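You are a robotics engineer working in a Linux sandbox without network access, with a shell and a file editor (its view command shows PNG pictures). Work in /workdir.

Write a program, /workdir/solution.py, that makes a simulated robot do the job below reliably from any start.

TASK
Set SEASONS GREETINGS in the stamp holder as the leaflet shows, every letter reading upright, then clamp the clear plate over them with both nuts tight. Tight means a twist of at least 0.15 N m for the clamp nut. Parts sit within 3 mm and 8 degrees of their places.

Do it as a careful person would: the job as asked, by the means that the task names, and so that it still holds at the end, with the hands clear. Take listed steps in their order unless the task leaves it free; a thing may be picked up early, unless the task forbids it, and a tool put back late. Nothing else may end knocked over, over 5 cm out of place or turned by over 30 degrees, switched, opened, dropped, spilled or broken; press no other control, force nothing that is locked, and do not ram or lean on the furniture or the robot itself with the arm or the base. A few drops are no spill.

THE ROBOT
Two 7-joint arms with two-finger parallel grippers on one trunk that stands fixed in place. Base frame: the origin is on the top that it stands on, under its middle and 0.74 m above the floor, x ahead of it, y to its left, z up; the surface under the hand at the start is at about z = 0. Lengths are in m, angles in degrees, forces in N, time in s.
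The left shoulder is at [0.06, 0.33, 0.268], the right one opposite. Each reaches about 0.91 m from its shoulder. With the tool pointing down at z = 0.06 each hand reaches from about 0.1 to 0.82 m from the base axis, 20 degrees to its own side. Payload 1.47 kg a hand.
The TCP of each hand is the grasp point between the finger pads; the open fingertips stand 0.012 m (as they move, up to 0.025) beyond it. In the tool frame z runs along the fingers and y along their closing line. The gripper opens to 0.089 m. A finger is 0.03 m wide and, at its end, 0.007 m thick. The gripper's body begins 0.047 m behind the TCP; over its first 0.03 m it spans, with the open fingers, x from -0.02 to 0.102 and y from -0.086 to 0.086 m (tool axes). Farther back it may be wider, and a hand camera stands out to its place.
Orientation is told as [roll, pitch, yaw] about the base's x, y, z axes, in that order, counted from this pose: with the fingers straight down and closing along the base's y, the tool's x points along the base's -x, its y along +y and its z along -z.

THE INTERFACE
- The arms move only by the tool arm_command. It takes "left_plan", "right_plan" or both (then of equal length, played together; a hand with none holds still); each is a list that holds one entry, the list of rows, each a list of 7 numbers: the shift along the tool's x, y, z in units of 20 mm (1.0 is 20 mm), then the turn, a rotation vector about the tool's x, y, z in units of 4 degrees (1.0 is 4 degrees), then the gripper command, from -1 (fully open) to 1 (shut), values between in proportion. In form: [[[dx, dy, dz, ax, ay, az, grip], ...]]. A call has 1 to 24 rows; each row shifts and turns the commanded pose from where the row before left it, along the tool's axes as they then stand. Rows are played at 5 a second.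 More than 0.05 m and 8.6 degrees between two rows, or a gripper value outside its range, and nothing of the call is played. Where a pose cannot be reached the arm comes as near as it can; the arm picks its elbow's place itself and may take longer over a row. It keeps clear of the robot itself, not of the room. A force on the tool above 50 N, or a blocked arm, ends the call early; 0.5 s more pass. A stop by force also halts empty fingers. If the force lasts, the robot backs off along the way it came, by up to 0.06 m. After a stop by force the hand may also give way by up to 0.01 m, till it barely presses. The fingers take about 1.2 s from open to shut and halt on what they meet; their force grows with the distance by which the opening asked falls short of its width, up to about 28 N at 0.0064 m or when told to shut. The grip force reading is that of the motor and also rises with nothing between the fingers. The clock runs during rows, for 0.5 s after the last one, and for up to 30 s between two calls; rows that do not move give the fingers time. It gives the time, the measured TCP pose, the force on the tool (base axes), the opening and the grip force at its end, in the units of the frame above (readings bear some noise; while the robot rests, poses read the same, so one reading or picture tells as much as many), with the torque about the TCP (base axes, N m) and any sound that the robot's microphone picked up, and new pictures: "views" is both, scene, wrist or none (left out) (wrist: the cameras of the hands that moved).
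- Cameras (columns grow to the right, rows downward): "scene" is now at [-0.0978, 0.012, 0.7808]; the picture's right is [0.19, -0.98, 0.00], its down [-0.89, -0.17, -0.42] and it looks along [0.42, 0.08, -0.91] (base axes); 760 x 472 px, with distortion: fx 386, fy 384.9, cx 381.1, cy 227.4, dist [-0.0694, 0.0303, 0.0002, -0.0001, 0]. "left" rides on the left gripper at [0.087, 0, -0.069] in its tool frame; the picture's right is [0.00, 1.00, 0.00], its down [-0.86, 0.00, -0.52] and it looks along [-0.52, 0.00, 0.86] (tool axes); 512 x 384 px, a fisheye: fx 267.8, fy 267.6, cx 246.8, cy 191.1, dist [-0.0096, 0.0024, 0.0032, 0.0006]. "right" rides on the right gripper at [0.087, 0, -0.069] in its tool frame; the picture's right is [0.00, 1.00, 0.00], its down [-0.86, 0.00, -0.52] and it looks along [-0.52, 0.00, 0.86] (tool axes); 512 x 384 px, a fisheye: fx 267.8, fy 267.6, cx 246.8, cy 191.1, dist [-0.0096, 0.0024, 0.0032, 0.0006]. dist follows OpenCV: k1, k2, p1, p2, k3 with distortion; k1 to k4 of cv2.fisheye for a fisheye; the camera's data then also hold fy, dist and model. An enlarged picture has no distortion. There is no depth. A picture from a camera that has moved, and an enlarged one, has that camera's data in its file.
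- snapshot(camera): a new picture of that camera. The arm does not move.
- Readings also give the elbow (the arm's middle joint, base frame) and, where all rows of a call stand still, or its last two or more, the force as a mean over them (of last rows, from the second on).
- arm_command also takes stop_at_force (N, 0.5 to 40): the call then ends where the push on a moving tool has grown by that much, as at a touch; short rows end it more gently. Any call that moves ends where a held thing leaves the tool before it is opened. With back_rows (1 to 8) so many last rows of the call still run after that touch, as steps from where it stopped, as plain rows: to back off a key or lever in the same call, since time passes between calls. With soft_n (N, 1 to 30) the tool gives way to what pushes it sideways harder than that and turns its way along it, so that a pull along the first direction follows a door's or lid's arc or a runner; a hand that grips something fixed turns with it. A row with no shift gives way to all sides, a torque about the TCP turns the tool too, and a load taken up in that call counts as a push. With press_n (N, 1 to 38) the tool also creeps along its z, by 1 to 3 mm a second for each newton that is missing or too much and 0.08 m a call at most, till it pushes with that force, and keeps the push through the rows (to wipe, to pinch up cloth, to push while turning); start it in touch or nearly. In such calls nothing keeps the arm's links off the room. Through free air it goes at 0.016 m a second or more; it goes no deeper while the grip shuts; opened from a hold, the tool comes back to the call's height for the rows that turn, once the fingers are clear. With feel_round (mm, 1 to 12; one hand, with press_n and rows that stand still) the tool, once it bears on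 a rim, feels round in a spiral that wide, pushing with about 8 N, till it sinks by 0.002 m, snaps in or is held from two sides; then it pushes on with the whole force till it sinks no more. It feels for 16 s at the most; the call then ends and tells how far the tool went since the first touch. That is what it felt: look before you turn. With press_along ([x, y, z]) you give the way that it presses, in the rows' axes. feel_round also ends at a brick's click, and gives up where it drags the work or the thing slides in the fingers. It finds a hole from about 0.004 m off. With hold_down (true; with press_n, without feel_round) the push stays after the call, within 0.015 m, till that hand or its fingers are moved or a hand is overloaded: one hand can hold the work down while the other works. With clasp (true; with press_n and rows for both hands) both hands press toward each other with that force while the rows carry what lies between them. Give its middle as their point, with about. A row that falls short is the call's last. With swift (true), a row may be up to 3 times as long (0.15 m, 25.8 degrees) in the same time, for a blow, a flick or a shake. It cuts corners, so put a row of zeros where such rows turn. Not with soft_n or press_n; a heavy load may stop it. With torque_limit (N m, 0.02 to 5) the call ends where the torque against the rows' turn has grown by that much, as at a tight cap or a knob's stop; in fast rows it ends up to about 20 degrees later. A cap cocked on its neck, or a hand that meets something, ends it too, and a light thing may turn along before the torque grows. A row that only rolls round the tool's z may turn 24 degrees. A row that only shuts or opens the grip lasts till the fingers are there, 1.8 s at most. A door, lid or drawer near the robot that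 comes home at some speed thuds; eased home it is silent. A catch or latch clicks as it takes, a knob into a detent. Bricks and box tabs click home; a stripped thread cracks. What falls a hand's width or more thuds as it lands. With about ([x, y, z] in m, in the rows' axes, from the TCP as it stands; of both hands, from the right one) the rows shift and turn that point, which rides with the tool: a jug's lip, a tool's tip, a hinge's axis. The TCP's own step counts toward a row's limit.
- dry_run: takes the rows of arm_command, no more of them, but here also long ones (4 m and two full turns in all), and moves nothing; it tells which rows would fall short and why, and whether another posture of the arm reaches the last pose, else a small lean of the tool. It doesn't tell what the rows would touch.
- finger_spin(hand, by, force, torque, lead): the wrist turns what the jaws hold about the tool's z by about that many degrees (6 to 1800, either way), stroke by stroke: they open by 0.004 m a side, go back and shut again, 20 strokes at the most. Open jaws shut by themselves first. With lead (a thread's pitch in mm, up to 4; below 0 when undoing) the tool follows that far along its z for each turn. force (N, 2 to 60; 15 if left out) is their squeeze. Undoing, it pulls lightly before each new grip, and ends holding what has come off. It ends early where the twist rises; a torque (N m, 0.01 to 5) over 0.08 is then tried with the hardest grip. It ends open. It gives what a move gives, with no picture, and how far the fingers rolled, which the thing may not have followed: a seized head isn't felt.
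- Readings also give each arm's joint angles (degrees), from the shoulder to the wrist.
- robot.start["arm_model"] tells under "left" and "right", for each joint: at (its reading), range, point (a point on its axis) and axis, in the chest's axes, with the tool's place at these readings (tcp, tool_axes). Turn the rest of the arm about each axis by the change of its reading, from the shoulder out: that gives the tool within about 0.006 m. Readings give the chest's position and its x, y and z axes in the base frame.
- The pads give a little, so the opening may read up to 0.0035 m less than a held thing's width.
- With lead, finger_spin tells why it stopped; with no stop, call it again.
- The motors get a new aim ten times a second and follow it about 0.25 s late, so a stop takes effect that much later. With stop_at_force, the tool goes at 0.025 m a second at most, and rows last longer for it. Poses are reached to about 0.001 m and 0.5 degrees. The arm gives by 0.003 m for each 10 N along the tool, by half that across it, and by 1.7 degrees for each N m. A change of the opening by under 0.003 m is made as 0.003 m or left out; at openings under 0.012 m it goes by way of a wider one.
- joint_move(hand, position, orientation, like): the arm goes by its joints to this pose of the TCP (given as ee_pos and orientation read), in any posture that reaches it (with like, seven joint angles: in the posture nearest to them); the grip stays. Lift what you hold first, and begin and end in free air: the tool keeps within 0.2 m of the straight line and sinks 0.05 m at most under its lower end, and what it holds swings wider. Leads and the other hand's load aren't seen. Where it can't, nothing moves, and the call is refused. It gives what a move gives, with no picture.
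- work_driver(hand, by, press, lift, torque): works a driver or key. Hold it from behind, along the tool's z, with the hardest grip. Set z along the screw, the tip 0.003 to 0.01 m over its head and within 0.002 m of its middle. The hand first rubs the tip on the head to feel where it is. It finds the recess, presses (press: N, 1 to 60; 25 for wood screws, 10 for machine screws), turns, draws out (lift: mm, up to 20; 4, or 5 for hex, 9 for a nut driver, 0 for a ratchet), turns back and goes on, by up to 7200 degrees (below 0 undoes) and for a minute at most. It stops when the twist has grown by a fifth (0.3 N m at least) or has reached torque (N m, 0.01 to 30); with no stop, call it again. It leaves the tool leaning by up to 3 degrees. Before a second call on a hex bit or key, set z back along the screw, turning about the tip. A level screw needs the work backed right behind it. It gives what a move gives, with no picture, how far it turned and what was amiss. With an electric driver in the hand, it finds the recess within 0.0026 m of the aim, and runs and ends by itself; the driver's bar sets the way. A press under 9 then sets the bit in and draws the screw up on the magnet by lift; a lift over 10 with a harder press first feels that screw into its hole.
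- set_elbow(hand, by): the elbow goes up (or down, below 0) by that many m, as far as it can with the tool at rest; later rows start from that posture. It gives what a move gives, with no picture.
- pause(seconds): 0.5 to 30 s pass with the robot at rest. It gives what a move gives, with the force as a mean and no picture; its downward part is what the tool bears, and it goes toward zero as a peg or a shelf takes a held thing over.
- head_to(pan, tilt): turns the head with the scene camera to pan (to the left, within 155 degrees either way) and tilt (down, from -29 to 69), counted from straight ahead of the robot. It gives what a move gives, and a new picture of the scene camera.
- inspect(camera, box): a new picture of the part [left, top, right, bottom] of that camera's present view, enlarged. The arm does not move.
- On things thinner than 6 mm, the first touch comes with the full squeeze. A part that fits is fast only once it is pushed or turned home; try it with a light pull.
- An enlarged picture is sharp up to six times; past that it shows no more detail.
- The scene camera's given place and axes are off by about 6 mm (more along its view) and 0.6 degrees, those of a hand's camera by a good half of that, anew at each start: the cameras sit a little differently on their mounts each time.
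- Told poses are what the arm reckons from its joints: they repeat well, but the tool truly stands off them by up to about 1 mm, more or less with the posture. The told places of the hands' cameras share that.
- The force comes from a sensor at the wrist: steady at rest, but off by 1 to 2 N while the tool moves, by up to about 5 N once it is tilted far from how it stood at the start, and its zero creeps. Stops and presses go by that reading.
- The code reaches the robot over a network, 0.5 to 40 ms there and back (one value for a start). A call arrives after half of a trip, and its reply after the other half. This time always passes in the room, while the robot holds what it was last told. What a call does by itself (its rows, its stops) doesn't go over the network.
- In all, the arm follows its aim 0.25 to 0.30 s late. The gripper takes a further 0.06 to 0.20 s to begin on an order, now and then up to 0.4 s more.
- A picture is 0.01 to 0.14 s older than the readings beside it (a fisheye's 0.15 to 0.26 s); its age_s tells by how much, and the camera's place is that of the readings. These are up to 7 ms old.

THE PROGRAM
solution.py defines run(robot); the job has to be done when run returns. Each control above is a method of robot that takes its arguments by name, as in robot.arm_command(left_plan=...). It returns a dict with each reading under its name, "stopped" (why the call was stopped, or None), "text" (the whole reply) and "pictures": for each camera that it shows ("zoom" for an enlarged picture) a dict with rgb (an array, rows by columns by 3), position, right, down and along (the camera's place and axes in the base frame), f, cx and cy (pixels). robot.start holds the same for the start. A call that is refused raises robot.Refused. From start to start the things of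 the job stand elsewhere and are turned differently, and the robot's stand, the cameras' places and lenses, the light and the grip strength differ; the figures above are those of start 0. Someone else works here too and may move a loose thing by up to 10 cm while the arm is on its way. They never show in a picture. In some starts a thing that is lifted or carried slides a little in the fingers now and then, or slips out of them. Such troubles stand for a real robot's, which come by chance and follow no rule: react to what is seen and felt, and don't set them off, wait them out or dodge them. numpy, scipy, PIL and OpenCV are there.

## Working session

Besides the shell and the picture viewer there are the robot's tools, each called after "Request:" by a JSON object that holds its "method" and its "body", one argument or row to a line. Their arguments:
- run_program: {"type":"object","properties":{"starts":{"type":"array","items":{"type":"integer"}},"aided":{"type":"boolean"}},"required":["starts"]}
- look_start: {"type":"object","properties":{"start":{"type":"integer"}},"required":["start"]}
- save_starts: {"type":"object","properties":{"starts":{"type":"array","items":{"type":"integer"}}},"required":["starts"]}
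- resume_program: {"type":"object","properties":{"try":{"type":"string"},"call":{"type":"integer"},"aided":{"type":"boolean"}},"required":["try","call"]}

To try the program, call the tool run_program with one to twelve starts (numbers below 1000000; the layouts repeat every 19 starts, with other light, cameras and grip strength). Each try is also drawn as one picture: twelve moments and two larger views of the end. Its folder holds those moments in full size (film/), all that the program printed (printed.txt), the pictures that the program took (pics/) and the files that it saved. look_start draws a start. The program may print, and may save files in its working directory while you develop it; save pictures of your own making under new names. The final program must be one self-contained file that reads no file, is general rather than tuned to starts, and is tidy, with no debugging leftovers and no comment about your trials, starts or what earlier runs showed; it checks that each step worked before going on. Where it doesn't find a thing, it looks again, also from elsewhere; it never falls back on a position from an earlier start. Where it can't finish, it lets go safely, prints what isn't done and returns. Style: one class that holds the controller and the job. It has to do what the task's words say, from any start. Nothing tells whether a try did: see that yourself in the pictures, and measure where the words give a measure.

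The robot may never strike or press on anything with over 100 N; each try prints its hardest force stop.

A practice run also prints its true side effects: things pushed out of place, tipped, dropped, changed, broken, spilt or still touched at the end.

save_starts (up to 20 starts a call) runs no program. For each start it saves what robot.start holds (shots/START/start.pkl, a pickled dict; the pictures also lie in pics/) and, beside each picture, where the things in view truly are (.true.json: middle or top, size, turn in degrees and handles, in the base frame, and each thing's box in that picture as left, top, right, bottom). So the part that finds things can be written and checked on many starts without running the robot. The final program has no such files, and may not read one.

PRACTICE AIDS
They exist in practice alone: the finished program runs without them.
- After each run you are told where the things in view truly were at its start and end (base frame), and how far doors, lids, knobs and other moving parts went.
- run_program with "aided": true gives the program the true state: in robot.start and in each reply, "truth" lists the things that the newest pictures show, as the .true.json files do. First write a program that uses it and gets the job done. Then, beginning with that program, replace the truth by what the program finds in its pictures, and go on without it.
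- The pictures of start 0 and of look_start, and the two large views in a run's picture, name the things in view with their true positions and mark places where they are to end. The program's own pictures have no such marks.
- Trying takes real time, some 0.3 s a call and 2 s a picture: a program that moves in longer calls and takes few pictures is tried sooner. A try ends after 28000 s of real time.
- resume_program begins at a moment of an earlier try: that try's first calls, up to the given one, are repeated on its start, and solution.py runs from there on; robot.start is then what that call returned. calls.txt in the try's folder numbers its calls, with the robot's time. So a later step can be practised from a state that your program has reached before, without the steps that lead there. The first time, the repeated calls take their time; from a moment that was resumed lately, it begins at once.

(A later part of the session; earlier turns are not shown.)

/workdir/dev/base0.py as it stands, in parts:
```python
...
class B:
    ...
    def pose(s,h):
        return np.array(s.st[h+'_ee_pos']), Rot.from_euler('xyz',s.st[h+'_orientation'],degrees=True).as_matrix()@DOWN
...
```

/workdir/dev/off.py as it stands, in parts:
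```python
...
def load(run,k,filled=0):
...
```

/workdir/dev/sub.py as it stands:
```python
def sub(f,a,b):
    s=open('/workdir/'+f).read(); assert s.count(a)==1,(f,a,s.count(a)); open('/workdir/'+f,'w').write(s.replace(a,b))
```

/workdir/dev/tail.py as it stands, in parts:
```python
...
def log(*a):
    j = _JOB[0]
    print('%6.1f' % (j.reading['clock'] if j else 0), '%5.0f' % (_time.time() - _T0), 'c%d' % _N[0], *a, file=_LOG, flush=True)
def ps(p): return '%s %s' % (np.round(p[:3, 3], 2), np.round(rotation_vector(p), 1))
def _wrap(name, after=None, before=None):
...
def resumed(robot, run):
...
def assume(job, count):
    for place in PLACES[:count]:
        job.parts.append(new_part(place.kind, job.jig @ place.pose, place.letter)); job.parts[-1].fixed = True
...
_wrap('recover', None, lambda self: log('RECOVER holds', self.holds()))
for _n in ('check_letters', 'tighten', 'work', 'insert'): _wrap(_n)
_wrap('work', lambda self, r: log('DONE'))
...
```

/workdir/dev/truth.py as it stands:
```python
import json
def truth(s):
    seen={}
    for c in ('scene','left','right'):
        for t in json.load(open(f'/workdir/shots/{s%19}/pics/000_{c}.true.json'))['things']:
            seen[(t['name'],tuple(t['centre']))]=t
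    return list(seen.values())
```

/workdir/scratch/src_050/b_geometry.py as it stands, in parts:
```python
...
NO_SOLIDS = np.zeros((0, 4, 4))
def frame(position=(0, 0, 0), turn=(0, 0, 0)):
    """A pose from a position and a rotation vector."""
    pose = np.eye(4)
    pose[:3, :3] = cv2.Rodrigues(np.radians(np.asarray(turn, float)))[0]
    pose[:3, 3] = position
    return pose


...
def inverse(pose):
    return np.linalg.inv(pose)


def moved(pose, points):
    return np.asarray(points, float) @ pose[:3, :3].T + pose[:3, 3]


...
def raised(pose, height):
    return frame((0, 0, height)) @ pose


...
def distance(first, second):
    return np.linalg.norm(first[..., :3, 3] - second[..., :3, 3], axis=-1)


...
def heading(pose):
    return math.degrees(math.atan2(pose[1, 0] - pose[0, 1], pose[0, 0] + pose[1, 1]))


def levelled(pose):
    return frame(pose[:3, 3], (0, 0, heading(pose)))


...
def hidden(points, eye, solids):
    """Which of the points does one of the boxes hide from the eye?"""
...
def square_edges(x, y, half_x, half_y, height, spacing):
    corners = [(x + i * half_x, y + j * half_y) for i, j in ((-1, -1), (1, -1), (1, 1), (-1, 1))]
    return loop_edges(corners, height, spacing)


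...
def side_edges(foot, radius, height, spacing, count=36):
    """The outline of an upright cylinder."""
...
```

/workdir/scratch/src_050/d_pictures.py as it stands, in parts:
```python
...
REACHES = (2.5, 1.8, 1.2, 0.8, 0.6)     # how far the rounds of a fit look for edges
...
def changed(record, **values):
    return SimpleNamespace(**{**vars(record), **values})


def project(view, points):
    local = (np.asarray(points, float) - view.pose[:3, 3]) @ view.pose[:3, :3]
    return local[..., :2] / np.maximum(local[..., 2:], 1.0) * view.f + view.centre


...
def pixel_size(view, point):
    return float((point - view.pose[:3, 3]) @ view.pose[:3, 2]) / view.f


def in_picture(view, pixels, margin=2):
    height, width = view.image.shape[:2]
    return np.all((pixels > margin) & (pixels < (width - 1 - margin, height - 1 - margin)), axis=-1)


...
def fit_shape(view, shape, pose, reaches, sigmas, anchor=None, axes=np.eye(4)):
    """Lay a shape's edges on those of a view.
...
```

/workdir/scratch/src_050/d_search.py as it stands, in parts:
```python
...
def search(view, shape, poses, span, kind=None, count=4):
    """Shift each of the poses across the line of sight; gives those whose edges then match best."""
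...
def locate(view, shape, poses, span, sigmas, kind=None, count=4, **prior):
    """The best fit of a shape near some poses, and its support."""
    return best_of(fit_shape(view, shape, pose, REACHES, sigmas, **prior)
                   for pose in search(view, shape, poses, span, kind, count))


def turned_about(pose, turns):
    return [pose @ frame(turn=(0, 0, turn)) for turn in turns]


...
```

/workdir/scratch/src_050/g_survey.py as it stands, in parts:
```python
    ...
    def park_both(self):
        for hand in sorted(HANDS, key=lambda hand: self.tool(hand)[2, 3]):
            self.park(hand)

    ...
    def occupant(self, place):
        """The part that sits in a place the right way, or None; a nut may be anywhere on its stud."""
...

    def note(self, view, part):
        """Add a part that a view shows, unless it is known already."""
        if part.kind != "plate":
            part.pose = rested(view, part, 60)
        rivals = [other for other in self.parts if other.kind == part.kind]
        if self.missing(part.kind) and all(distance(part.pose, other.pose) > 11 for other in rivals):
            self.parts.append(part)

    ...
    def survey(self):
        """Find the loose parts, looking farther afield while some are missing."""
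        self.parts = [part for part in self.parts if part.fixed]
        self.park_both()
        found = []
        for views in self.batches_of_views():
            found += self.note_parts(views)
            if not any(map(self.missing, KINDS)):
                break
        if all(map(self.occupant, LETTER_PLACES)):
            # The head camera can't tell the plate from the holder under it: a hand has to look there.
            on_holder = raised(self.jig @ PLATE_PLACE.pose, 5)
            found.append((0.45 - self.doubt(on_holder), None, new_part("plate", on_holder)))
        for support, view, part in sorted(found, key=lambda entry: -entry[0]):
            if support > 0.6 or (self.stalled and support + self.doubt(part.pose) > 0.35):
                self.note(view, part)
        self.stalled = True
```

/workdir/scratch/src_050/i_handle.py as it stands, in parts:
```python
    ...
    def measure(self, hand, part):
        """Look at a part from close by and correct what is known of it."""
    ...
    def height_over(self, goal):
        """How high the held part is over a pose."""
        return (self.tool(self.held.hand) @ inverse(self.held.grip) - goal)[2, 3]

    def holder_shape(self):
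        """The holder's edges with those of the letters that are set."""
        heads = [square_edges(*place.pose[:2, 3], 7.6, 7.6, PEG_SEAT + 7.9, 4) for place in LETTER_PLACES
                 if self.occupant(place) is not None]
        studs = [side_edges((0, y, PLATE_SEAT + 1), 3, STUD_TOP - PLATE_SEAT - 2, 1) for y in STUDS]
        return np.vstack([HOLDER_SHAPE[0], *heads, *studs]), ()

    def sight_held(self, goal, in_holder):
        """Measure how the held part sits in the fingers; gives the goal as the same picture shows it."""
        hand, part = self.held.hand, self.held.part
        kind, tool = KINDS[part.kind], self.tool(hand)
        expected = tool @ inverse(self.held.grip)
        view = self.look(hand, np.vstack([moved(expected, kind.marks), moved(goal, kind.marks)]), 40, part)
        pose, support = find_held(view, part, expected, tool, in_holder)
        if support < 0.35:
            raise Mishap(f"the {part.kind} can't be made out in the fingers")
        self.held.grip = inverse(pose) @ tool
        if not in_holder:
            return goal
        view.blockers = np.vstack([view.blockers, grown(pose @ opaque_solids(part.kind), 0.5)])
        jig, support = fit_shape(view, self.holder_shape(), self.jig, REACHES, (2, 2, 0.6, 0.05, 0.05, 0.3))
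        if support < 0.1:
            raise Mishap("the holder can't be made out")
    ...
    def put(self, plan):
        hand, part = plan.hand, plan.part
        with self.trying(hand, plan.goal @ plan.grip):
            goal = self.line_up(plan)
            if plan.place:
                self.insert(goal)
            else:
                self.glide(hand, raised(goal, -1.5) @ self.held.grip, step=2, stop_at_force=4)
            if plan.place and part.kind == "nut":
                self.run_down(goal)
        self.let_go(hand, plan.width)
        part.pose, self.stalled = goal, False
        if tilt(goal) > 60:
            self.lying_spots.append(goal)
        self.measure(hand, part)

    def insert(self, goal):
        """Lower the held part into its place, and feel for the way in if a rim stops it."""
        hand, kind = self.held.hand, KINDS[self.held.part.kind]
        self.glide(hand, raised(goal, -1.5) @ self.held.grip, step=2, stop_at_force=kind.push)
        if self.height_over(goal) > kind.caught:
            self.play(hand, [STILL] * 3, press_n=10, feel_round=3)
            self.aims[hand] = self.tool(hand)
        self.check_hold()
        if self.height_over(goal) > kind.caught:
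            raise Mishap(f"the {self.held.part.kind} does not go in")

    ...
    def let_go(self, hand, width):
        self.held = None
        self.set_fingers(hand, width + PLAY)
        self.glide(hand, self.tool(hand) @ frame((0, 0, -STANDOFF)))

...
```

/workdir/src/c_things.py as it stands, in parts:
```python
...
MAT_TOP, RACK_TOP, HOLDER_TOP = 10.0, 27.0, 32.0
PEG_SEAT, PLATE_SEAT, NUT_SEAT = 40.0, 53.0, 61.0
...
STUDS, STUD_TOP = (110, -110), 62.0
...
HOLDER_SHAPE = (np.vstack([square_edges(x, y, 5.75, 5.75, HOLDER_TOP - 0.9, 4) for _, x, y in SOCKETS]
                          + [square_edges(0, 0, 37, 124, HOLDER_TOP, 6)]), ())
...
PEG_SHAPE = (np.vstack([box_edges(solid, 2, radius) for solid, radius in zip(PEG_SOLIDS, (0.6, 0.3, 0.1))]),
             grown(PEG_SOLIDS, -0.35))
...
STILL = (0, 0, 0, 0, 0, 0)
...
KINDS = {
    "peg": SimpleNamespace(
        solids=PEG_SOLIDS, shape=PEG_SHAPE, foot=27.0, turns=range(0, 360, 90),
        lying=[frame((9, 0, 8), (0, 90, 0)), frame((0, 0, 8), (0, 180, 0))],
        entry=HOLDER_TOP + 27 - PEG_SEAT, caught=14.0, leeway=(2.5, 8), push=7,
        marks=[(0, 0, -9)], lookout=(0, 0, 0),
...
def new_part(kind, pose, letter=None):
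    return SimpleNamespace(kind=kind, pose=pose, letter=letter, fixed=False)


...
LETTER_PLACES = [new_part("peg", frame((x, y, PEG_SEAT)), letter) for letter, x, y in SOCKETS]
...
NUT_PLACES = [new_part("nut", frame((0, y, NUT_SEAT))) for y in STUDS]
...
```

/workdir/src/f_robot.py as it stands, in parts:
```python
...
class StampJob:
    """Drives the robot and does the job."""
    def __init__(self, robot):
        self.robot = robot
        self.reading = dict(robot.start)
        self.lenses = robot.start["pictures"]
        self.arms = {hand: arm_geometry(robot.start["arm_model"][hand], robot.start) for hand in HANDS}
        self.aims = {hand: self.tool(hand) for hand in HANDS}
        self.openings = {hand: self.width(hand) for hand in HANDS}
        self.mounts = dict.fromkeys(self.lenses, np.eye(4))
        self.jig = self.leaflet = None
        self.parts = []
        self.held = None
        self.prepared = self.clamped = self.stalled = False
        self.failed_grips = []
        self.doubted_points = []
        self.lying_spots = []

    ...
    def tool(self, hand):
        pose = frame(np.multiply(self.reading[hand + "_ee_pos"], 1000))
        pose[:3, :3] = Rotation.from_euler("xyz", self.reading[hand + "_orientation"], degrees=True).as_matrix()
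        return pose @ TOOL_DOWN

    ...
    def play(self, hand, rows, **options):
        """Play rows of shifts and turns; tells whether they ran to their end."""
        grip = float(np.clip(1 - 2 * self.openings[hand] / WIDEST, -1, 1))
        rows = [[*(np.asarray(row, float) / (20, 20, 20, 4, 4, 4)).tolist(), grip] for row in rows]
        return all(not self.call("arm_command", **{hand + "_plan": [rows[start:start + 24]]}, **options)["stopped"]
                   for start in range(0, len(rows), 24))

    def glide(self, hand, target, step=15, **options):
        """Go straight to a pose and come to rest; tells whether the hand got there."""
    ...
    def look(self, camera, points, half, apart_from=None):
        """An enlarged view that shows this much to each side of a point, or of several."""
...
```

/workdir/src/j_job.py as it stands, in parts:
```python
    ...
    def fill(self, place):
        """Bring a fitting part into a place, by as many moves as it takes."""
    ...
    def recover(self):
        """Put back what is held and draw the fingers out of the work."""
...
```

```bash
cd /workdir && sed -n 140,343p src/d_search.py; cat dev/ld.py; cat dev/mont.py; nproc
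```

```text
    rim = np.array([(0, y, -1, 0) for y in range(-200, 201, 20)]
                   + [(x, 214 * side, 0, side) for x in range(10, 111, 10) for side in (1, -1)], float)
    outer, inner = (np.array([(*(row[:2] + away * row[2:]), 0, 1) for row in rim]) for away in (4, -4))
    shifts = np.array([frame((x, y, 1)) for x in range(120, 221, 2) for y in range(-150, 151, 3)])
    best, found = 0.1, None
    for turn in np.arange(-9, 9.1, 0.75):
        poses = jig @ shifts @ frame(turn=(0, 0, turn)) @ LEAFLET_LEAN
        outside, inside = (colours_at(wood, project(view, (poses @ points.T)[:, :3].transpose(0, 2, 1)))
                           for points in (outer, inner))
        scores = (outside - inside).mean(axis=1)
        if scores.max() > best:
            best, found = scores.max(), poses[np.argmax(scores)]
    if found is not None:
        found, _ = fit_shape(view, LEAFLET_SHAPE, found, (4, 3, 2), (5, 5, 0.1, 0.1, 0.5, 2))
    return found


def standardised(rows):
    return unit(rows - rows.mean(axis=-1, keepdims=True))


def letter_pictures(step, turns):
    """Every letter at every turn as flattened() would show it, cut to the disc that any turn leaves on a face."""
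    half = round(7.5 / step)
    disc = np.hypot(*np.ogrid[-half:half + 1, -half:half + 1]) * step < 7.3
    rows = []
    for loops, turn in itertools.product(GLYPHS.values(), turns):
        fine = np.ones((8 * half + 4, 8 * half + 4), np.float32)
        spin = frame(turn=(0, 0, turn))[:2, :2]
        cv2.fillPoly(fine, [np.round((4 * half + 1.5 - 4 / step * loop @ spin.T)[:, ::-1] * 16).astype(np.int32)
                            for loop in loops], 0, shift=4)
        rows.append(cv2.GaussianBlur(cv2.resize(fine, disc.shape, interpolation=cv2.INTER_AREA), (0, 0), 0.6)[disc])
    return SimpleNamespace(step=step, half=half, disc=disc, rows=standardised(np.array(rows)),
                           names=list(itertools.product(GLYPHS, turns)))


LETTERS_ANY_WAY = letter_pictures(0.5, range(0, 360, 5))
LETTERS_SQUARE = letter_pictures(0.2, range(0, 360, 90))


def read_letter(view, face, pictures, span):
    """The letter near a level face's middle: its name, the pose of its peg and how well it matches."""
    reach = (pictures.half + span) * pictures.step
    grey = flattened(view, plane_points(face, (reach, reach), pictures.step)).mean(axis=2)
    windows = sliding_window_view(grey, pictures.disc.shape)[:, :, pictures.disc]
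    scores = standardised(windows) @ pictures.rows.T
    row, column, index = np.unravel_index(np.argmax(scores), scores.shape)
    letter, turn = pictures.names[index]
    shift = (span - row) * pictures.step, (span - column) * pictures.step
    return letter, face @ frame((*shift, -8), (0, 0, turn)), float(scores.max())


def point_on_floor(view, pixel):
    """The middle of a small part at a pixel, on the holder or a rack if it shows these, else on the mat."""
    points = [point_at(view, pixel, level + 5) for level in (HOLDER_TOP, RACK_TOP, MAT_TOP)]
    return next((point for point in points if floor_under(view.jig, point) > point[2] - 6), points[-1])


def find_standing_pegs(view):
    height = MAT_TOP + 35
    size = pixel_size(view, point_at(view, np.array(view.image.shape[1::-1]) / 2, height))
    grey = cv2.GaussianBlur(view.image.mean(axis=2), (0, 0), 0.7)
    ground = cv2.morphologyEx(grey, cv2.MORPH_CLOSE, np.ones((round(2 / size) * 2 + 1,) * 2))
    found = []
    for pixels in patches(grey < 0.55 * ground, 10 / size ** 2):
        if 6 < np.ptp(pixels, axis=0).max() * size < 17:
            face = frame(point_at(view, (pixels.min(axis=0) + pixels.max(axis=0)) / 2, height))
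            letter, pose, score = read_letter(view, face, LETTERS_ANY_WAY, 4)
            if score > 0.82 and in_picture(view, project(view, face[:3, 3]), 9 / size):
                pose, support = fit_shape(view, LETTER_SHAPES[letter], pose, (1, 0.7), (2, 2, 0.1, 0.1, 0.1, 4))
                found.append((support, new_part("peg", pose, letter)))
    return found


def find_nut(view, point):
    """A nut in any posture near a point, and its support."""
    flat = best_of(locate(view, NUT_SHAPE, [frame(point, (turn, 0, 0))], 10, (4, 4, 3, 1, 1, 1), "nut")
                   for turn in (0, 180))
    tilted = locate(view, NUT_SHAPE, [placed(turn, point) for turn in leanings(10, 180)], 10,
                    (4, 4, 3, 15, 15, 15), "nut", count=14)
    return clearly_better(flat, tilted, 0.1)


def find_nuts(view):
    """Nuts show as patches of brass or, where the light glances off them, as larger pale ones."""
    brass, found = coloured_like("nut", view.image), []
    for mask, least in ((brass, 120), (brass | coloured_like("glare", view.image), 300)):
        for pixels in patches(mask, 150):
            middle = point_on_floor(view, pixels.mean(axis=0))
            if least < len(pixels) * pixel_size(view, middle) ** 2 < 900 and in_picture(view, pixels, 1).all():
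                pose, support = find_nut(view, middle)
                found.append((support, new_part("nut", pose)))
    return found


def fit_plate(view, pose, sigmas, **prior):
    """The plate at a pose, and its support.  The handle shows best, so it counts twice."""
    pose, whole = fit_shape(view, PLATE_SHAPE, pose, REACHES, sigmas, **prior)
    _, handle = fit_shape(view, HANDLE_SHAPE, pose, REACHES[2:], (0.8,) * 6)
    return pose, (whole + handle) / 2


def find_plate(view, guess):
    """The plate near a pose, level or propped up, and its support."""
    top, fits = frame((0, 0, 20)), []
    for _ in range(2):
        level = levelled(guess @ top)
        for pitch in (0, -4, 4, -8, 8):
            poses = [raised(level @ frame(turn=(pitch, 0, yaw)) @ frame(turn=(0, roll, 0)) @ inverse(top), lift)
                     for roll in range(-30, 31, 6) for yaw in (0, -2, 2) for lift in (0, -4, 4, -8, 8, 12)]
            fits += [fit_plate(view, pose, (4, 4, 3, 4, 4, 4))
                     for pose in search(view, PLATE_SHAPE, poses, 12, "plate", count=2)]
        guess, support = best_of(fits)
    return guess, support


def find_plates(view):
    fits = [find_plate(view, raised(guess, 12)) for guess in brown_bars(view, 30, 110)]
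    return [(support, new_part("plate", pose)) for pose, support in fits]


def wooden_corners(view):
    """Where wood-coloured things in front of the trunk have corners, each with its strength."""
    middle = point_at(view, np.array(view.image.shape[1::-1]) / 2 - 0.5, 15)
    half = np.array(view.image.shape[1::-1]) * pixel_size(view, middle) / 2
    small = resampled(view, middle, 1.0, half.astype(int))
    wood = cv2.morphologyEx(coloured_like("peg", small.image).astype(np.uint8), cv2.MORPH_OPEN, np.ones((6, 6)))
    near_wood = cv2.dilate(wood, np.ones((3, 3)))
    lines = np.array([cv2.GaussianBlur(layer * near_wood, (0, 0), 8) for layer in edge_evidence(small.image)])
    strength = np.minimum(lines, np.roll(lines, 4, axis=0)).max(axis=0)
    peaks = np.argwhere((strength >= cv2.dilate(strength, np.ones((25, 25)))) & (strength > 0.03))
    found = [(strength[row, column], point_on_floor(small, np.array([column, row]))) for row, column in peaks
             if in_picture(small, np.array([column, row]), 14)]
    return [(strength, point) for strength, point in found if point[0] > 50 and shows(view, point[None])[0]]


def find_fallen_peg(view, point):
    """A peg in any posture near a point, and its support."""
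    middle = frame((0, 0, 9))
    poses = [pose @ middle for turn in leanings(12, 180)
             for pose in turned_about(placed(turn, point), range(0, 90, 18))]
    return locate(view, PEG_SHAPE, poses, 20, (4, 4, 3, 15, 15, 15), "peg", count=12)


def find_again(view, part):
    """The pose that a close view shows for a known part, and its support."""
    if part.kind == "plate":
        return find_plate(view, part.pose)
    if part.kind == "nut":
        pose, support = find_nut(view, middle_of(part))
        fit = min(turned_about(pose, range(0, 360, 3)), key=lambda turned: angle(turned, part.pose)), support
    else:
        shape = shape_of(part)
        fit = best_of([fit_shape(view, shape, part.pose, REACHES, (1, 1, 1, 2, 2, 2)),
                       locate(view, shape, turned_about(part.pose, (0, -8, 8)), 12, (4, 4, 3, 6, 6, 6), "peg")])
        if fit[1] < 0.65:
            fit = clearly_better(fit, find_fallen_peg(view, middle_of(part)), 0.04)
    if fit[1] < 0.7:
        centre = fit[0][:3, 3]
        depths = [placed(fit[0], along_sight(view, centre, centre[2] + lift)) for lift in (-18, -9, 9, 18, 27)]
        fit = clearly_better(fit, best_of(fit_shape(view, KINDS[part.kind].shape, pose, REACHES, (4, 4, 3, 8, 8, 8))
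                                          for pose in depths), 0.08)
    return fit


def find_held(view, part, expected, tool, in_holder):
    """The pose of a part that may have slid or tipped between the fingers, and its support."""
    def tipped(turn, slide=0):
        return placed(frame(turn=turn * tool[:3, 1]) @ expected, expected[:3, 3] + slide * tool[:3, 2])

    shape, poses = shape_of(part), [tipped(turn) for turn in range(-30, 31, 6)]
    prior, firm = {"anchor": expected, "axes": tool}, (0.4, 0.5, 0.5, 0.6, 2, 0.6)
    fit = fit_shape(view, shape, expected, (1.5, 1, 0.7, 0.5), firm, **prior)
    if fit[1] < 0.7 or distance(fit[0], expected) > 1.2:
        for sigmas in ((0.5, 0.5, 5, 0.6, 3, 0.6), (4, 0.5, 5, 0.6, 15, 0.6)):
            fit = clearly_better(fit, locate(view, shape, poses, 10, sigmas, part.kind, **prior), 0.04)
    if fit[1] < 0.55 and not in_holder:
        poses = [placed(frame(turn=turn * tool[:3, 2]) @ pose, pose[:3, 3])
                 for pose in poses for turn in range(-20, 21, 10)]
        fit = clearly_better(fit, locate(view, shape, poses, 10, (4, 2, 5, 8, 15, 12), part.kind, **prior), 0.1)
    if part.kind == "plate":
        # Its two ends are seen from very different sides, so no shift across the picture stands for a slide.
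        slid = best_of(fit_plate(view, tipped(turn, slide), (2, 0.5, 2, 0.6, 2, 0.6), axes=tool)
                       for slide in range(0, 13, 2) for turn in range(-12, 13, 2))
        fit = clearly_better(fit_plate(view, fit[0], firm, axes=tool), slid, 0.08)
    return fit


def rested(view, part, most):
    """A part's pose, moved along the line of sight by no more than that till it rests on something."""
    pose, centre = part.pose, part.pose[:3, 3]
    if tilt(pose) < 8:
        for seat in moved(view.jig, KINDS[part.kind].seats):
            point = along_sight(view, centre, seat[2])
            if np.linalg.norm(point - seat) < 5 and abs(seat[2] - centre[2]) < most:
                return placed(pose, point)
    lowest = corners_of(solids_of(part))[..., 2].min()
    for level in (MAT_TOP, 0, RACK_TOP, HOLDER_TOP):
        point = along_sight(view, centre, centre[2] - lowest + level)
        if abs(floor_under(view.jig, point) - level) < 0.5 and abs(level - lowest) < most:
            return placed(pose, point)
    return pose


# load the src parts (all but the job) for offline work
import sys,glob,pickle,time,json
sys.path.insert(0,'/workdir/dev')
exec(compile(''.join(open(_f).read() for _f in sorted(glob.glob('/workdir/src/*.py'))),'src','exec'))
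from mont import mont
from truth import truth
np.set_printoptions(precision=2,suppress=True,linewidth=170)
def loadv(f,E=np.eye(4)):
    d=pickle.load(open(f,'rb'))
    if isinstance(d,SimpleNamespace):
        d.image=cv2.imdecode(d.image,1).astype(np.float32);return d
    T=np.eye(4);T[:3,:3]=Rotation.from_matrix(np.array([d['right'],d['down'],d['along']]).T).as_matrix();T[:3,3]=np.array(d['position'])*1e3
    return SimpleNamespace(image=d['rgb'].astype(np.float32),told=T,pose=T@E,f=d['f'],centre=np.array([d['cx'],d['cy']]),blockers=np.zeros((0,4,4)))
def overlay(v,shape,pose,z=1,im=None,col=(0,255,0)):
    if im is None: im=cv2.resize(v.image.astype(np.uint8),None,fx=z,fy=z,interpolation=cv2.INTER_CUBIC)
    P,D=seen_edges(shape,pose,v.pose[:3,3])
    for u in project(v,moved(pose,P)):
        cv2.circle(im,tuple(int(x) for x in (((u+.5)*z-.5)*16).clip(-1e6,1e6)),12,col,-1,cv2.LINE_AA,4)
    return im
def crop(im,v,p,z,w,h=None):
    return cv2.getRectSubPix(im,(w,h or w),tuple(float(x) for x in project(v,p)*z))
def wire(im,v,solids,z=1,col=(0,255,0)):
    C=np.array(list(itertools.product((-1,1),repeat=3)),float)
    for s in solids:
        u=(project(v,moved(s,C))*z).clip(-1e4,1e4).astype(int)
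        for a in range(8):
            for b in (1,2,4):
                if not a&b: cv2.line(im,tuple(map(int,u[a])),tuple(map(int,u[a|b])),col,1,cv2.LINE_AA)
    return im
JIG={0:(340,10),1:(390,60),8:(390,60),9:(390,60),15:(390,60),17:(390,60),18:(390,60),2:(390,-40),5:(340,60),7:(340,10),14:(290,-40)}
import sys,pickle,numpy as np
from PIL import Image, ImageDraw
def load(f):
    if f.endswith('.pkl'): return Image.fromarray(pickle.load(open(f,'rb'))['rgb'])
    return Image.open(f).convert('RGB')
def mont(files,out,cols=2,scale=1.0):
    ims=[load(f) if isinstance(f,str) else Image.fromarray(f) for f in files]
    if scale!=1: ims=[i.resize((int(i.width*scale),int(i.height*scale)),Image.LANCZOS) for i in ims]
    w=max(i.width for i in ims); h=max(i.height for i in ims)
    W=Image.new('RGB',(w*cols,h*((len(ims)+cols-1)//cols)))
    for j,i in enumerate(ims): W.paste(i,((j%cols)*w,(j//cols)*h))
    W.save(out)
if __name__=='__main__':
    mont(sys.argv[3:],'/workdir/scratch/a.png',int(sys.argv[1]),float(sys.argv[2]))
2
```

```bash
cd /workdir && cat > dev/rim.py <<'EOF'
import glob,re,numpy as np
A=[]
for d in sorted(glob.glob('runs/04[0-9]_*')+glob.glob('runs/05*')):
    try: L=open(d+'/log.txt').read().split('\n')
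    except: continue
    plan=''
    for i,l in enumerate(L):
        w=l.split()
        if len(w)<4: continue
        if w[3]=='plan': plan=l
        if w[3]=='held' and 'FINAL' in plan and plan.split()[4] not in ('nut','plate'):
            g=[x for x in L[i+1:i+6] if ' glide ' in x][:2]
            if len(g)<2: continue
            e=[np.array(re.search(r'err \[(.*?)\]',x)[1].split(),float) for x in g]
            lean=int(re.search(r"tilt \d+/(\d+)",plan)[1])
            if abs(e[0][2])<1.5: A.append((*e[0][:2],*e[1],lean))
A=np.array(A); rim=A[:,4]>10
print(len(A),rim.sum(),'leaning',(A[:,5]>0).sum(),(A[rim,5]>0).sum())
m=np.abs(A[:,:2]).max(1)
for lo,hi in((0,.25),(.25,.45),(.45,.65),(.65,.85),(.85,2)):
    s=(m>=lo)&(m<hi); print(lo,hi,s.sum(),rim[s].sum())
print(A[rim])
EOF
python3 dev/rim.py
```

```text
624 49 leaning 9 0
0 0.25 180 12
0.25 0.45 246 15
0.45 0.65 144 14
0.65 0.85 43 6
0.85 2 11 2
[[ 0.1  0.3  0.5  0.2 19.8  0. ]
 [ 0.4 -0.5  0.1 -0.1 18.2  0. ]
 [ 0.1 -0.3  0.7 -0.3 17.5  0. ]
 [ 1.  -0.5  0.2 -0.8 18.9  0. ]
 [ 0.2  0.4  0.6  0.3 17.7  0. ]
 [ 0.3  0.2  0.1 -0.3 17.8  0. ]
 [ 0.5  0.7  0.5  0.1 19.2  0. ]
 [-0.   0.3  0.5  0.4 19.9  0. ]
 [ 0.1  0.2  0.1  0.6 17.7  0. ]
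 [ 0.4 -0.1  0.1  0.3 17.6  0. ]
 [-0.1 -0.9  0.3 -1.  19.1  0. ]
 [ 0.2 -0.6 -0.  -0.1 20.6  0. ]
 [-0.1  0.  -0.   0.  20.6  0. ]
 [-0.1  0.1  0.  -0.1 20.4  0. ]
 [-0.7  0.2 -0.4 -0.  19.3  0. ]
 [ 0.3  0.1  0.4  0.5 19.4  0. ]
 [ 0.3 -0.  -0.  -0.1 18.7  0. ]
 [-0.2  0.5  0.5  0.6 20.4  0. ]
 [ 0.5  0.1  1.   0.3 20.8  0. ]
 [ 0.5  0.   0.9  0.4 21.2  0. ]
 [-0.   0.3  0.2  0.3 21.   0. ]
 [-0.3 -0.4  0.  -0.4 21.1  0. ]
 [ 0.2  0.2  0.5  0.5 21.3  0. ]
 [ 0.2  0.5 -0.1  0.1 21.5  0. ]
 [-0.4 -0.3  0.3  0.1 21.5  0. ]
 [ 0.4  0.1  0.7 -0.  21.   0. ]
 [ 0.4  0.4  0.7  0.7 21.2  0. ]
 [-0.   0.3 -0.1  0.9 19.7  0. ]
 [-0.1  0.5  0.3  0.8 21.2  0. ]
 [ 0.1 -0.7 -0.3  0.3 17.7  0. ]
 [-0.7 -0.1 -0.2 -0.4 20.1  0. ]
 [ 0.1  0.2  0.8 -0.4 20.6  0. ]
 [-0.5  0.3 -0.2 -0.1 20.6  0. ]
 [-0.4 -0.3 -0.2 -0.6 20.7  0. ]
 [-0.3  0.5  0.1  0.3 20.1  0. ]
 [-0.  -0.2  0.3 -0.6 19.9  0. ]
 [-0.1 -0.1  0.1 -0.2 20.4  0. ]
 [-0.5 -0.3 -0.2 -0.4 20.3  0. ]
 [-0.5  0.5 -0.2 -0.7 20.3  0. ]
 [ 0.1 -0.6  0.1 -0.3 20.3  0. ]
 [-0.   0.   0.3 -0.2 20.3  0. ]
 [ 0.8 -0.2  1.  -0.2 20.1  0. ]
 [ 0.7 -0.2  0.3  0.  20.6  0. ]
 [ 0.1 -0.1  0.4  0.4 20.7  0. ]
 [ 0.2  0.2  0.1  0.6 20.2  0. ]
 [-0.2 -0.   0.4  1.  20.4  0. ]
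 [-0.1  0.5  0.2  0.8 20.7  0. ]
 [ 0.2  0.2  0.7  0.6 20.7  0. ]
 [ 0.5 -0.6  0.3  0.1 20.   0. ]]
```

```bash
cd /workdir && cat > dev/fj.py <<'EOF'
exec(open('dev/ld.py').read())
import re
def hshape(n):
    heads = [square_edges(*p.pose[:2, 3], 7.6, 7.6, PEG_SEAT + 7.9, 4) for p in LETTER_PLACES[:n]]
    studs = [side_edges((0, y, PLATE_SEAT + 1), 3, STUD_TOP - PLATE_SEAT - 2, 1) for y in STUDS]
    return np.vstack([HOLDER_SHAPE[0], *heads, *studs]), np.vstack([NO_SOLIDS]+[p.pose@PEG_SHAPE[1] for p in LETTER_PLACES[:n]])
def again(view, shape, jig):
    staying = jig, fit_shape(view, shape, jig, REACHES[2:], (0.05,) * 3 + (0.01,) * 3)[1]
    dragged = locate(view, shape, turned_about(jig, range(-3, 4)), 9, (9, 9, 0.01, 0.01, 0.01, 3), anchor=jig)
    return staying, dragged
def scene_views(d):
    L=open(d+'/log.txt').read().split('\n')
    for f in sorted(glob.glob(d+'/v*.pkl')):
        v=pickle.load(open(f,'rb'))
        if v.camera!='scene' or v.jig is None: continue
        c=int(f[-8:-4])
        if c<34: continue
        v.image=cv2.imdecode(v.image,1).astype(np.float32)
        if in_picture(v,project(v,moved(v.jig,[(0,100,32),(0,-100,32)]))).all(): yield c,v
if __name__=='__main__':
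  for d in sorted(glob.glob('runs/'+sys.argv[1]+'*')):
    for k,(c,v) in enumerate(scene_views(d)):
        if k>=int(sys.argv[2]): break
        n=sum(bool(hidden(moved(v.jig,p.pose[:3,3])[None],v.pose[:3,3],v.blockers[np.linalg.norm(v.blockers[:,:3,3]-moved(v.jig,p.pose[:3,3]),axis=1)<2])[0]) for p in LETTER_PLACES) if len(v.blockers) else 0
        v.blockers=NO_SOLIDS; t=time.time()
        s,g=again(v,hshape(n),v.jig); e=inverse(v.jig)@g[0]
        print(d[5:],c,'n',n,'px %.2f'%pixel_size(v,v.jig[:3,3]),'stay %.2f drag %.2f'%(s[1],g[1]),e[:3,3],'%.2f'%heading(e),'%.1fs'%(time.time()-t))
EOF
python3 dev/fj.py 056_start178 12; python3 dev/fj.py 056_start17[2-7] 5
```

```text
056_start178 35 n 0 px 0.52 stay 0.28 drag 0.59 [4.6  2.94 0.  ] -0.62 0.4s
056_start178 36 n 0 px 1.06 stay 0.93 drag 0.96 [-0.02  0.22  0.  ] 0.03 0.3s
056_start178 41 n 0 px 0.52 stay 0.96 drag 0.96 [-0.01 -0.08  0.  ] -0.01 0.4s
056_start178 76 n 1 px 0.52 stay 0.78 drag 0.94 [ 0.01 -0.4   0.  ] -0.03 0.2s
056_start178 221 n 2 px 0.52 stay 0.43 drag 0.90 [-2.58  1.05  0.  ] 0.16 0.4s
056_start178 398 n 3 px 0.52 stay 0.33 drag 0.88 [-3.57  1.05  0.  ] 0.16 0.4s
056_start178 477 n 3 px 0.52 stay 0.39 drag 0.89 [-2.7  0.8  0. ] 0.20 0.2s
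056_start178 598 n 5 px 0.52 stay 0.34 drag 0.85 [-3.47  1.13  0.  ] 0.17 0.4s
056_start178 730 n 5 px 0.52 stay 0.34 drag 0.86 [-3.55  0.66  0.  ] 0.17 0.6s
056_start178 786 n 5 px 0.52 stay 0.36 drag 0.85 [-3.58  1.18  0.  ] 0.17 0.1s
056_start178 913 n 5 px 0.52 stay 0.35 drag 0.86 [-3.13  0.52  0.  ] 0.30 0.7s
056_start178 997 n 5 px 0.52 stay 0.34 drag 0.86 [-3.52  0.28  0.  ] 0.17 0.2s
056_start172 35 n 0 px 0.52 stay 0.20 drag 0.54 [-8.67 -8.46 -0.  ] -0.67 0.6s
056_start172 36 n 0 px 1.09 stay 0.93 drag 0.94 [0.12 0.2  0.  ] 0.01 0.5s
056_start172 41 n 0 px 0.53 stay 0.95 drag 0.95 [ 0.07 -0.04  0.  ] -0.01 0.1s
056_start172 44 n 0 px 0.48 stay 0.93 drag 0.94 [-0.18 -0.06 -0.  ] 0.00 0.5s
056_start172 383 n 16 px 0.36 stay 0.58 drag 0.63 [0.18 0.25 0.  ] 0.12 0.8s
056_start173 34 n 0 px 1.09 stay 0.88 drag 0.88 [-0.04  0.11  0.  ] 0.06 0.3s
056_start173 39 n 0 px 0.53 stay 0.93 drag 0.94 [-0.02 -0.1   0.  ] -0.01 0.6s
056_start173 42 n 0 px 0.48 stay 0.93 drag 0.94 [-0.16 -0.09  0.  ] -0.01 0.6s
056_start173 366 n 16 px 0.36 stay 0.57 drag 0.59 [0.11 0.24 0.  ] -0.15 0.9s
056_start174 35 n 0 px 0.52 stay 0.29 drag 0.94 [ 2.42 -2.17 -0.  ] 0.27 0.5s
056_start174 36 n 0 px 1.08 stay 0.90 drag 0.91 [ 0.09  0.18 -0.  ] 0.04 0.4s
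056_start174 41 n 0 px 0.53 stay 0.95 drag 0.96 [ 0.05 -0.11 -0.  ] -0.03 0.5s
056_start174 44 n 0 px 0.48 stay 0.92 drag 0.95 [-0.12 -0.14 -0.  ] -0.03 0.5s
056_start174 330 n 16 px 0.36 stay 0.38 drag 0.63 [ 0.07 -0.6   0.  ] -0.06 0.7s
056_start175 34 n 0 px 1.08 stay 0.93 drag 0.94 [0.1  0.16 0.  ] -0.03 0.4s
056_start175 39 n 0 px 0.53 stay 0.95 drag 0.96 [-0.03 -0.04  0.  ] -0.03 0.5s
056_start175 42 n 0 px 0.48 stay 0.95 drag 0.95 [-0.13 -0.1   0.  ] -0.02 0.5s
056_start175 227 n 10 px 0.53 stay 0.75 drag 0.79 [0.34 0.37 0.  ] -0.09 0.6s
056_start175 230 n 10 px 0.48 stay 0.79 drag 0.83 [0.21 0.26 0.  ] -0.11 0.1s
056_start176 35 n 0 px 0.52 stay 0.16 drag 0.72 [-5.23 -6.13 -0.  ] -0.73 0.1s
056_start176 36 n 0 px 1.06 stay 0.89 drag 0.91 [0.15 0.2  0.  ] -0.00 0.5s
056_start176 41 n 0 px 0.52 stay 0.95 drag 0.95 [ 0.04 -0.05 -0.  ] -0.01 0.3s
056_start176 342 n 16 px 0.36 stay 0.52 drag 0.65 [-0.48 -0.47 -0.  ] -0.04 0.3s
056_start177 34 n 0 px 1.08 stay 0.92 drag 0.95 [ 0.15  0.21 -0.  ] 0.01 0.1s
056_start177 39 n 0 px 0.53 stay 0.94 drag 0.94 [ 0.07 -0.03  0.  ] -0.00 0.2s
056_start177 42 n 0 px 0.48 stay 0.93 drag 0.93 [-0.11 -0.04  0.  ] 0.01 0.2s
056_start177 174 n 7 px 0.53 stay 0.75 drag 0.81 [-0.06  0.31  0.  ] -0.08 0.2s
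056_start177 177 n 7 px 0.48 stay 0.78 drag 0.80 [-0.25  0.27  0.  ] -0.07 0.2s
```

```bash
cd /workdir && cat > dev/fj2.py <<'EOF'
exec(open('dev/fj.py').read().split("if __name__")[0])
rng=np.random.default_rng(0)
for d in sorted(glob.glob('runs/04[3-9]_*')+glob.glob('runs/05[1-6]_*')):
    if not glob.glob(d+'/log.txt') or '178' in d: continue
    L=open(d+'/log.txt').read().split('\n')
    pl=[int(l.split()[2][1:]) for l in L if ' plan nut' in l]
    res='prepared' not in ' '.join(L)
    done=0
    for f in sorted(glob.glob(d+'/v*.pkl')):
        c=int(f[-8:-4])
        if not(res or (pl and c>pl[0])): continue
        v=pickle.load(open(f,'rb'))
        if v.camera!='scene' or v.jig is None: continue
        if not in_picture(changed(v,image=cv2.imdecode(v.image,1)),project(v,moved(v.jig,[(0,115,32),(0,-115,32)]))).all(): continue
        v.image=cv2.imdecode(v.image,1).astype(np.float32)
        n=sum(bool((np.linalg.norm(v.blockers[:,:3,3]-moved(v.jig,p.pose[:3,3]),axis=1)<2).any()) for p in LETTER_PLACES) if len(v.blockers) else 0
        v.blockers=NO_SOLIDS; out=[]
        for k in range(3):
            j=v.jig@(frame((*rng.uniform(-7,7,2),0),(0,0,rng.uniform(-2,2))) if k else np.eye(4))
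            s,g=again(v,hshape(n),j); e=inverse(v.jig)@g[0]
            out.append('%.2f/%.2f %s %.2f'%(s[1],g[1],np.round(e[:2,3],1),heading(e)))
        print(d[5:],c,'n',n,' | '.join(out)); done+=1
        if done>=2: break
EOF
timeout 550 python3 dev/fj2.py
```

```text
048_start135 425 n 16 0.58/0.56 [-0.5  0.2] 0.09 | 0.31/0.56 [-0.5  0.2] 0.08 | 0.33/0.56 [-0.5  0.2] 0.09
048_start135 428 n 16 0.56/0.55 [-0.6  0.1] 0.08 | 0.27/0.55 [-0.6  0.1] 0.08 | 0.28/0.55 [-0.6  0.1] 0.08
048_start138 600 n 16 0.53/0.57 [-0.3  0.4] -0.10 | 0.21/0.57 [-0.3  0.4] -0.10 | 0.35/0.57 [-0.3  0.4] -0.10
048_start138 780 n 16 0.53/0.56 [-0.3  0.4] -0.09 | 0.43/0.56 [-0.3  0.4] -0.09 | 0.23/0.56 [-0.3  0.4] -0.09
055_start135 21 n 16 0.47/0.47 [-0.1 -0.1] 0.15 | 0.32/0.47 [-0.1 -0.1] 0.15 | 0.24/0.47 [-0.1 -0.1] 0.15
055_start135 24 n 16 0.49/0.47 [-0.2 -0.2] 0.13 | 0.35/0.47 [-0.2 -0.2] 0.13 | 0.34/0.47 [-0.2 -0.2] 0.13
056_start172 422 n 16 0.51/0.64 [0.5 0.5] 0.01 | 0.38/0.64 [0.5 0.5] 0.01 | 0.49/0.64 [0.6 0.5] 0.01
056_start172 425 n 16 0.50/0.58 [0.3 0.5] 0.03 | 0.27/0.58 [0.3 0.5] 0.03 | 0.28/0.58 [0.3 0.5] 0.03
```

```bash
cd /workdir && cp -r src scratch/src_056 && python3 - <<'EOF'
exec(open('dev/sub.py').read())
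sub('src/i_handle.py','''        """Lower the held part into its place, and feel for the way in if a rim stops it."""
        hand, kind = self.held.hand, KINDS[self.held.part.kind]
        self.glide(hand, raised(goal, -1.5) @ self.held.grip, step=2, stop_at_force=kind.push)
        if self.height_over(goal) > kind.caught:
            self.play(hand, [STILL] * 3, press_n=10, feel_round=3)
            self.aims[hand] = self.tool(hand)
''','''        """Lower the held part into its place.  If a rim stops it, press; if that fails, feel for the way in."""
        hand, kind = self.held.hand, KINDS[self.held.part.kind]
        self.glide(hand, raised(goal, -1.5) @ self.held.grip, step=2, stop_at_force=kind.push)
        for feeling in ({}, {"feel_round": 3}):
            if self.height_over(goal) > kind.caught:
                self.play(hand, [STILL] * 3, press_n=10, press_along=(-self.tool(hand)[2, :3]).tolist(), **feeling)
                self.aims[hand] = self.tool(hand)
''')
sub('src/i_handle.py','''    def holder_shape(self):
        """The holder's edges with those of the letters that are set."""
        heads = [square_edges(*place.pose[:2, 3], 7.6, 7.6, PEG_SEAT + 7.9, 4) for place in LETTER_PLACES
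                 if self.occupant(place) is not None]
        studs = [side_edges((0, y, PLATE_SEAT + 1), 3, STUD_TOP - PLATE_SEAT - 2, 1) for y in STUDS]
        return np.vstack([HOLDER_SHAPE[0], *heads, *studs]), ()

''','')
sub('src/i_handle.py','''            self.lying_spots.append(goal)
        self.measure(hand, part)
''','''            self.lying_spots.append(goal)
        self.measure(hand, part)
        if plan.place and np.linalg.norm((part.pose - plan.goal)[:2, 3]) > 1.5:
            self.follow_jig()
''')
sub('src/g_survey.py','''    def note(self, view, part):
''','''    def holder_shape(self):
        """The holder's shape with the studs and the letters that are set."""
        pegs = [place.pose for place in LETTER_PLACES if self.occupant(place) is not None]
        heads = [square_edges(*pose[:2, 3], 7.6, 7.6, PEG_SEAT + 7.9, 4) for pose in pegs]
        studs = [side_edges((0, y, PLATE_SEAT + 1), 3, STUD_TOP - PLATE_SEAT - 2, 1) for y in STUDS]
        solids = np.vstack([NO_SOLIDS] + [pose @ PEG_SHAPE[1] for pose in pegs])
        return np.vstack([HOLDER_SHAPE[0], *heads, *studs]), solids

    def follow_jig(self):
        """Look whether the mat has been dragged, and if so, note where the holder and its parts now are."""
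        self.park_both()
        view = changed(self.look("scene", moved(self.jig, (0, 0, HOLDER_TOP)), 190), blockers=NO_SOLIDS)
        jig, support = locate(view, self.holder_shape(), turned_about(self.jig, range(-3, 4)), 9,
                              (9, 9, 0.01, 0.01, 0.01, 3), anchor=self.jig)
        if support > 0.4 and any(distance(jig @ place.pose, self.jig @ place.pose) > 1.2 for place in NUT_PLACES):
            shift, self.jig = levelled(jig) @ inverse(self.jig), levelled(jig)
            for part in self.parts:
                if part.fixed:
                    part.pose = shift @ part.pose

    def note(self, view, part):
''')
sub('src/g_survey.py','''        self.parts = [part for part in self.parts if part.fixed]
        self.park_both()
''','''        self.parts = [part for part in self.parts if part.fixed]
        self.follow_jig()
''')
sub('dev/tail.py',"for _n in ('check_letters',","_wrap('follow_jig', lambda self, r: log('follow', ps(inverse(self._j0) @ self.jig)), lambda self: setattr(self, '_j0', self.jig))\nfor _n in ('check_letters',")
EOF
awk 'length>116' src/*.py; grep -n -E ' c(6[5-9]|7[0-6]) ' runs/056_start178/log.txt | grep -E 'MISHAP|RECOVER|plan' | cut -c1-200
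cat > dev/x14.py <<'EOF'
def run(robot):
    job = resumed(robot, '056_start178')
    assume(job, 2)
    h = 'left'
    part = new_part('peg', frame((360.96, 28.75, 79.35 - (97.2 - job.tool(h)[2, 3]))), 'A')
    job.parts.append(part)
    job.openings[h] = 0
    job.held = SimpleNamespace(hand=h, part=part, grip=inverse(part.pose) @ job.tool(h), width=16.0, origin=job.tool(h))
    goal = frame((0.39, 0.45, 0.29)) @ job.jig @ LETTER_PLACES[2].pose
    print('over', job.height_over(goal))
    for feeling in ({}, {"feel_round": 3}):
        if job.height_over(goal) > 14:
            job.play(h, [STILL] * 3, press_n=10, press_along=(-job.tool(h)[2, :3]).tolist(), **feeling)
            job.aims[h] = job.tool(h)
            print(feeling, 'over', job.height_over(goal), job.reading['text'][-400:])
    job.let_go(h, 16); part.pose = goal
    job.measure(h, part)
    print(ps(inverse(job.jig @ LETTER_PLACES[2].pose) @ part.pose))
    j = job.jig; job.follow_jig(); print(ps(inverse(j) @ job.jig))
EOF
python3 dev/build.py dev/tail.py dev/x14.py
```

```text
110: 106.7   190 c68 MISHAP in pick the peg is not between the fingers
111: 106.7   190 c68 RECOVER holds False
2032 lines
```

Request:
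{"method": "resume_program", "body": {
  "try": "056_start178",
  "call": 108
}}

```text
start 178: the program ran to its end; ended at 182 s after 7 calls; force stops 0; side effects: none; picture: runs/057_start178/film.png
truly, at the start (base frame, m): peg letter s middle [0.401, 0.129, 0.028], turned -106.0 degrees; peg letter e middle [0.41, 0.306, 0.028], turned -81.0 degrees; peg letter a middle [0.252, -0.256, 0.028], turned -147.0 degrees; peg letter s middle [0.455, 0.221, 0.028], turned -92.0 degrees; peg letter o middle [0.438, -0.291, 0.028], turned 31.0 degrees; peg letter n middle [0.428, -0.223, 0.028], turned 100.0 degrees; peg letter s middle [0.441, 0.013, 0.028], turned 136.0 degrees; peg letter g middle [0.458, 0.309, 0.028], turned -153.0 degrees; peg letter r middle [0.35, 0.187, 0.032], turned -90.0 degrees; peg letter e middle [0.392, -0.294, 0.028], turned 132.0 degrees; peg letter e middle [0.252, 0.23, 0.028], turned 100.0 degrees; peg letter t middle [0.405, 0.235, 0.032], turned -180.0 degrees; peg letter i middle [0.257, -0.194, 0.028], turned 34.0 degrees; peg letter n middle [0.279, 0.329, 0.028], turned -119.0 degrees; peg letter g middle [0.223, -0.303, 0.028], turned -18.0 degrees; peg letter s middle [0.475, -0.022, 0.019], turned 90.0 degrees
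truly, at the end (base frame, m): peg letter s middle [0.401, 0.129, 0.028], turned -106.0 degrees; peg letter e middle [0.41, 0.306, 0.028], turned -81.0 degrees; peg letter a middle [0.361, 0.03, 0.031], turned -90.0 degrees; peg letter s middle [0.361, 0.069, 0.031], turned -90.0 degrees; peg letter o middle [0.438, -0.291, 0.028], turned 31.0 degrees; peg letter n middle [0.428, -0.223, 0.028], turned 100.0 degrees; peg letter s middle [0.441, 0.013, 0.028], turned 136.0 degrees; peg letter g middle [0.458, 0.309, 0.028], turned -153.0 degrees; peg letter r middle [0.35, 0.187, 0.032], turned -90.0 degrees; peg letter e middle [0.361, 0.05, 0.031], turned -90.0 degrees; peg letter e middle [0.253, 0.228, 0.028], turned 100.0 degrees; peg letter t middle [0.405, 0.235, 0.032], turned -180.0 degrees; peg letter i middle [0.257, -0.194, 0.028], turned 34.0 degrees; peg letter n middle [0.279, 0.329, 0.028], turned -119.0 degrees; peg letter g middle [0.223, -0.303, 0.028], turned -18.0 degrees; peg letter s middle [0.475, -0.022, 0.019], turned 90.0 degrees
over 17.76023243311986
{} over 6.760232433119874 5, 0.17, 0.3]
right_torque: [-0.04, -0.01, 0.01]
right_gripper_width: 0.026
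right_finger_force: 0.0
right_joint angles: [-4.4, -39.9, -0.1, 115.4, -0.2, 104.4, -4.6]
right_elbow: [-0.0871, -0.319, 0.5268]
left joints allow a turn about the tool's z of: [130.0, -220.0]
chest position: [-0.0002, -0.0, 0.2681]
chest axes: [[1.0, 0.0, 0.0], [0.0, 1.0, 0.0], [0.0, 0.0, 1.0]]
head pan, tilt: [0.1, 62.1]
[ 0.53  0.5  -0.02] [ 0.  -0.   0.1]
[0. 0. 0.] [-0.  0. -0.]
```

```bash
cd /workdir && python3 - <<'EOF'
exec(open('dev/sub.py').read())
sub('src/i_handle.py','''        self.glide(hand, raised(goal, -1.5) @ self.held.grip, step=2, stop_at_force=kind.push)
        for feeling in ({}, {"feel_round": 3}):
            if self.height_over(goal) > kind.caught:
                self.play(hand, [STILL] * 3, press_n=10, press_along=(-self.tool(hand)[2, :3]).tolist(), **feeling)
                self.aims[hand] = self.tool(hand)
''','''        for feeling in ({}, {"feel_round": 3}):
            self.glide(hand, raised(goal, -1.5) @ self.held.grip, step=2, stop_at_force=kind.push)
            if self.height_over(goal) <= kind.caught:
                break
            self.play(hand, [STILL] * 3, press_n=10, press_along=(-self.tool(hand)[2, :3]).tolist(), **feeling)
            self.aims[hand] = self.tool(hand)
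''')
EOF
awk 'length>116' src/*.py
cat > dev/x14.py <<'EOF'
# resumed at call 107 (peg over its socket): real insert; then further pegs with deliberate offsets
def run(robot):
    job = resumed(robot, '056_start178')
    assume(job, 2)
    h = 'left'
    part = new_part('peg', frame((360.96, 28.75, 79.35 - (97.2 - job.tool(h)[2, 3]))), 'A')
    job.parts.append(part)
    job.openings[h] = 0
    job.aims[h] = frame((0.1, 0.9, 0.2)) @ job.tool(h)
    job.held = SimpleNamespace(hand=h, part=part, grip=inverse(frame((0, 0, 0)) @ part.pose) @ job.tool(h), width=16.0, origin=job.tool(h))
    goal = job.aims[h] @ inverse(job.held.grip); goal[2, 3] = 40.29
    job.insert(goal)
    print('over', job.height_over(goal))
    job.let_go(h, 16); part.pose = goal
    job.measure(h, part)
    print(ps(inverse(job.jig @ LETTER_PLACES[2].pose) @ part.pose))
    job.survey()
    lu = StampJob.line_up
    offs = [(1.2, 0), (0, -1.5), (-1.5, 1.5), (2.2, 0), (0, 2.5), (-1.0, -1.0), (1.8, -0.6)]
    def line_up(self, plan):
        goal = lu(self, plan)
        if plan.place and offs:
            o = offs.pop(0); goal = frame((*o, 0)) @ goal
            self.glide(plan.hand, raised(goal, 23) @ self.held.grip); log('OFFSET', o)
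        return goal
    StampJob.line_up = line_up
    for place in LETTER_PLACES[2:10]:
        try: job.fill(place)
        except Mishap as e:
            print('trouble', e); job.recover(); job.survey(); job.fill(place)
    job.follow_jig()
EOF
python3 dev/build.py dev/tail.py dev/x14.py
```

```text
2045 lines
```

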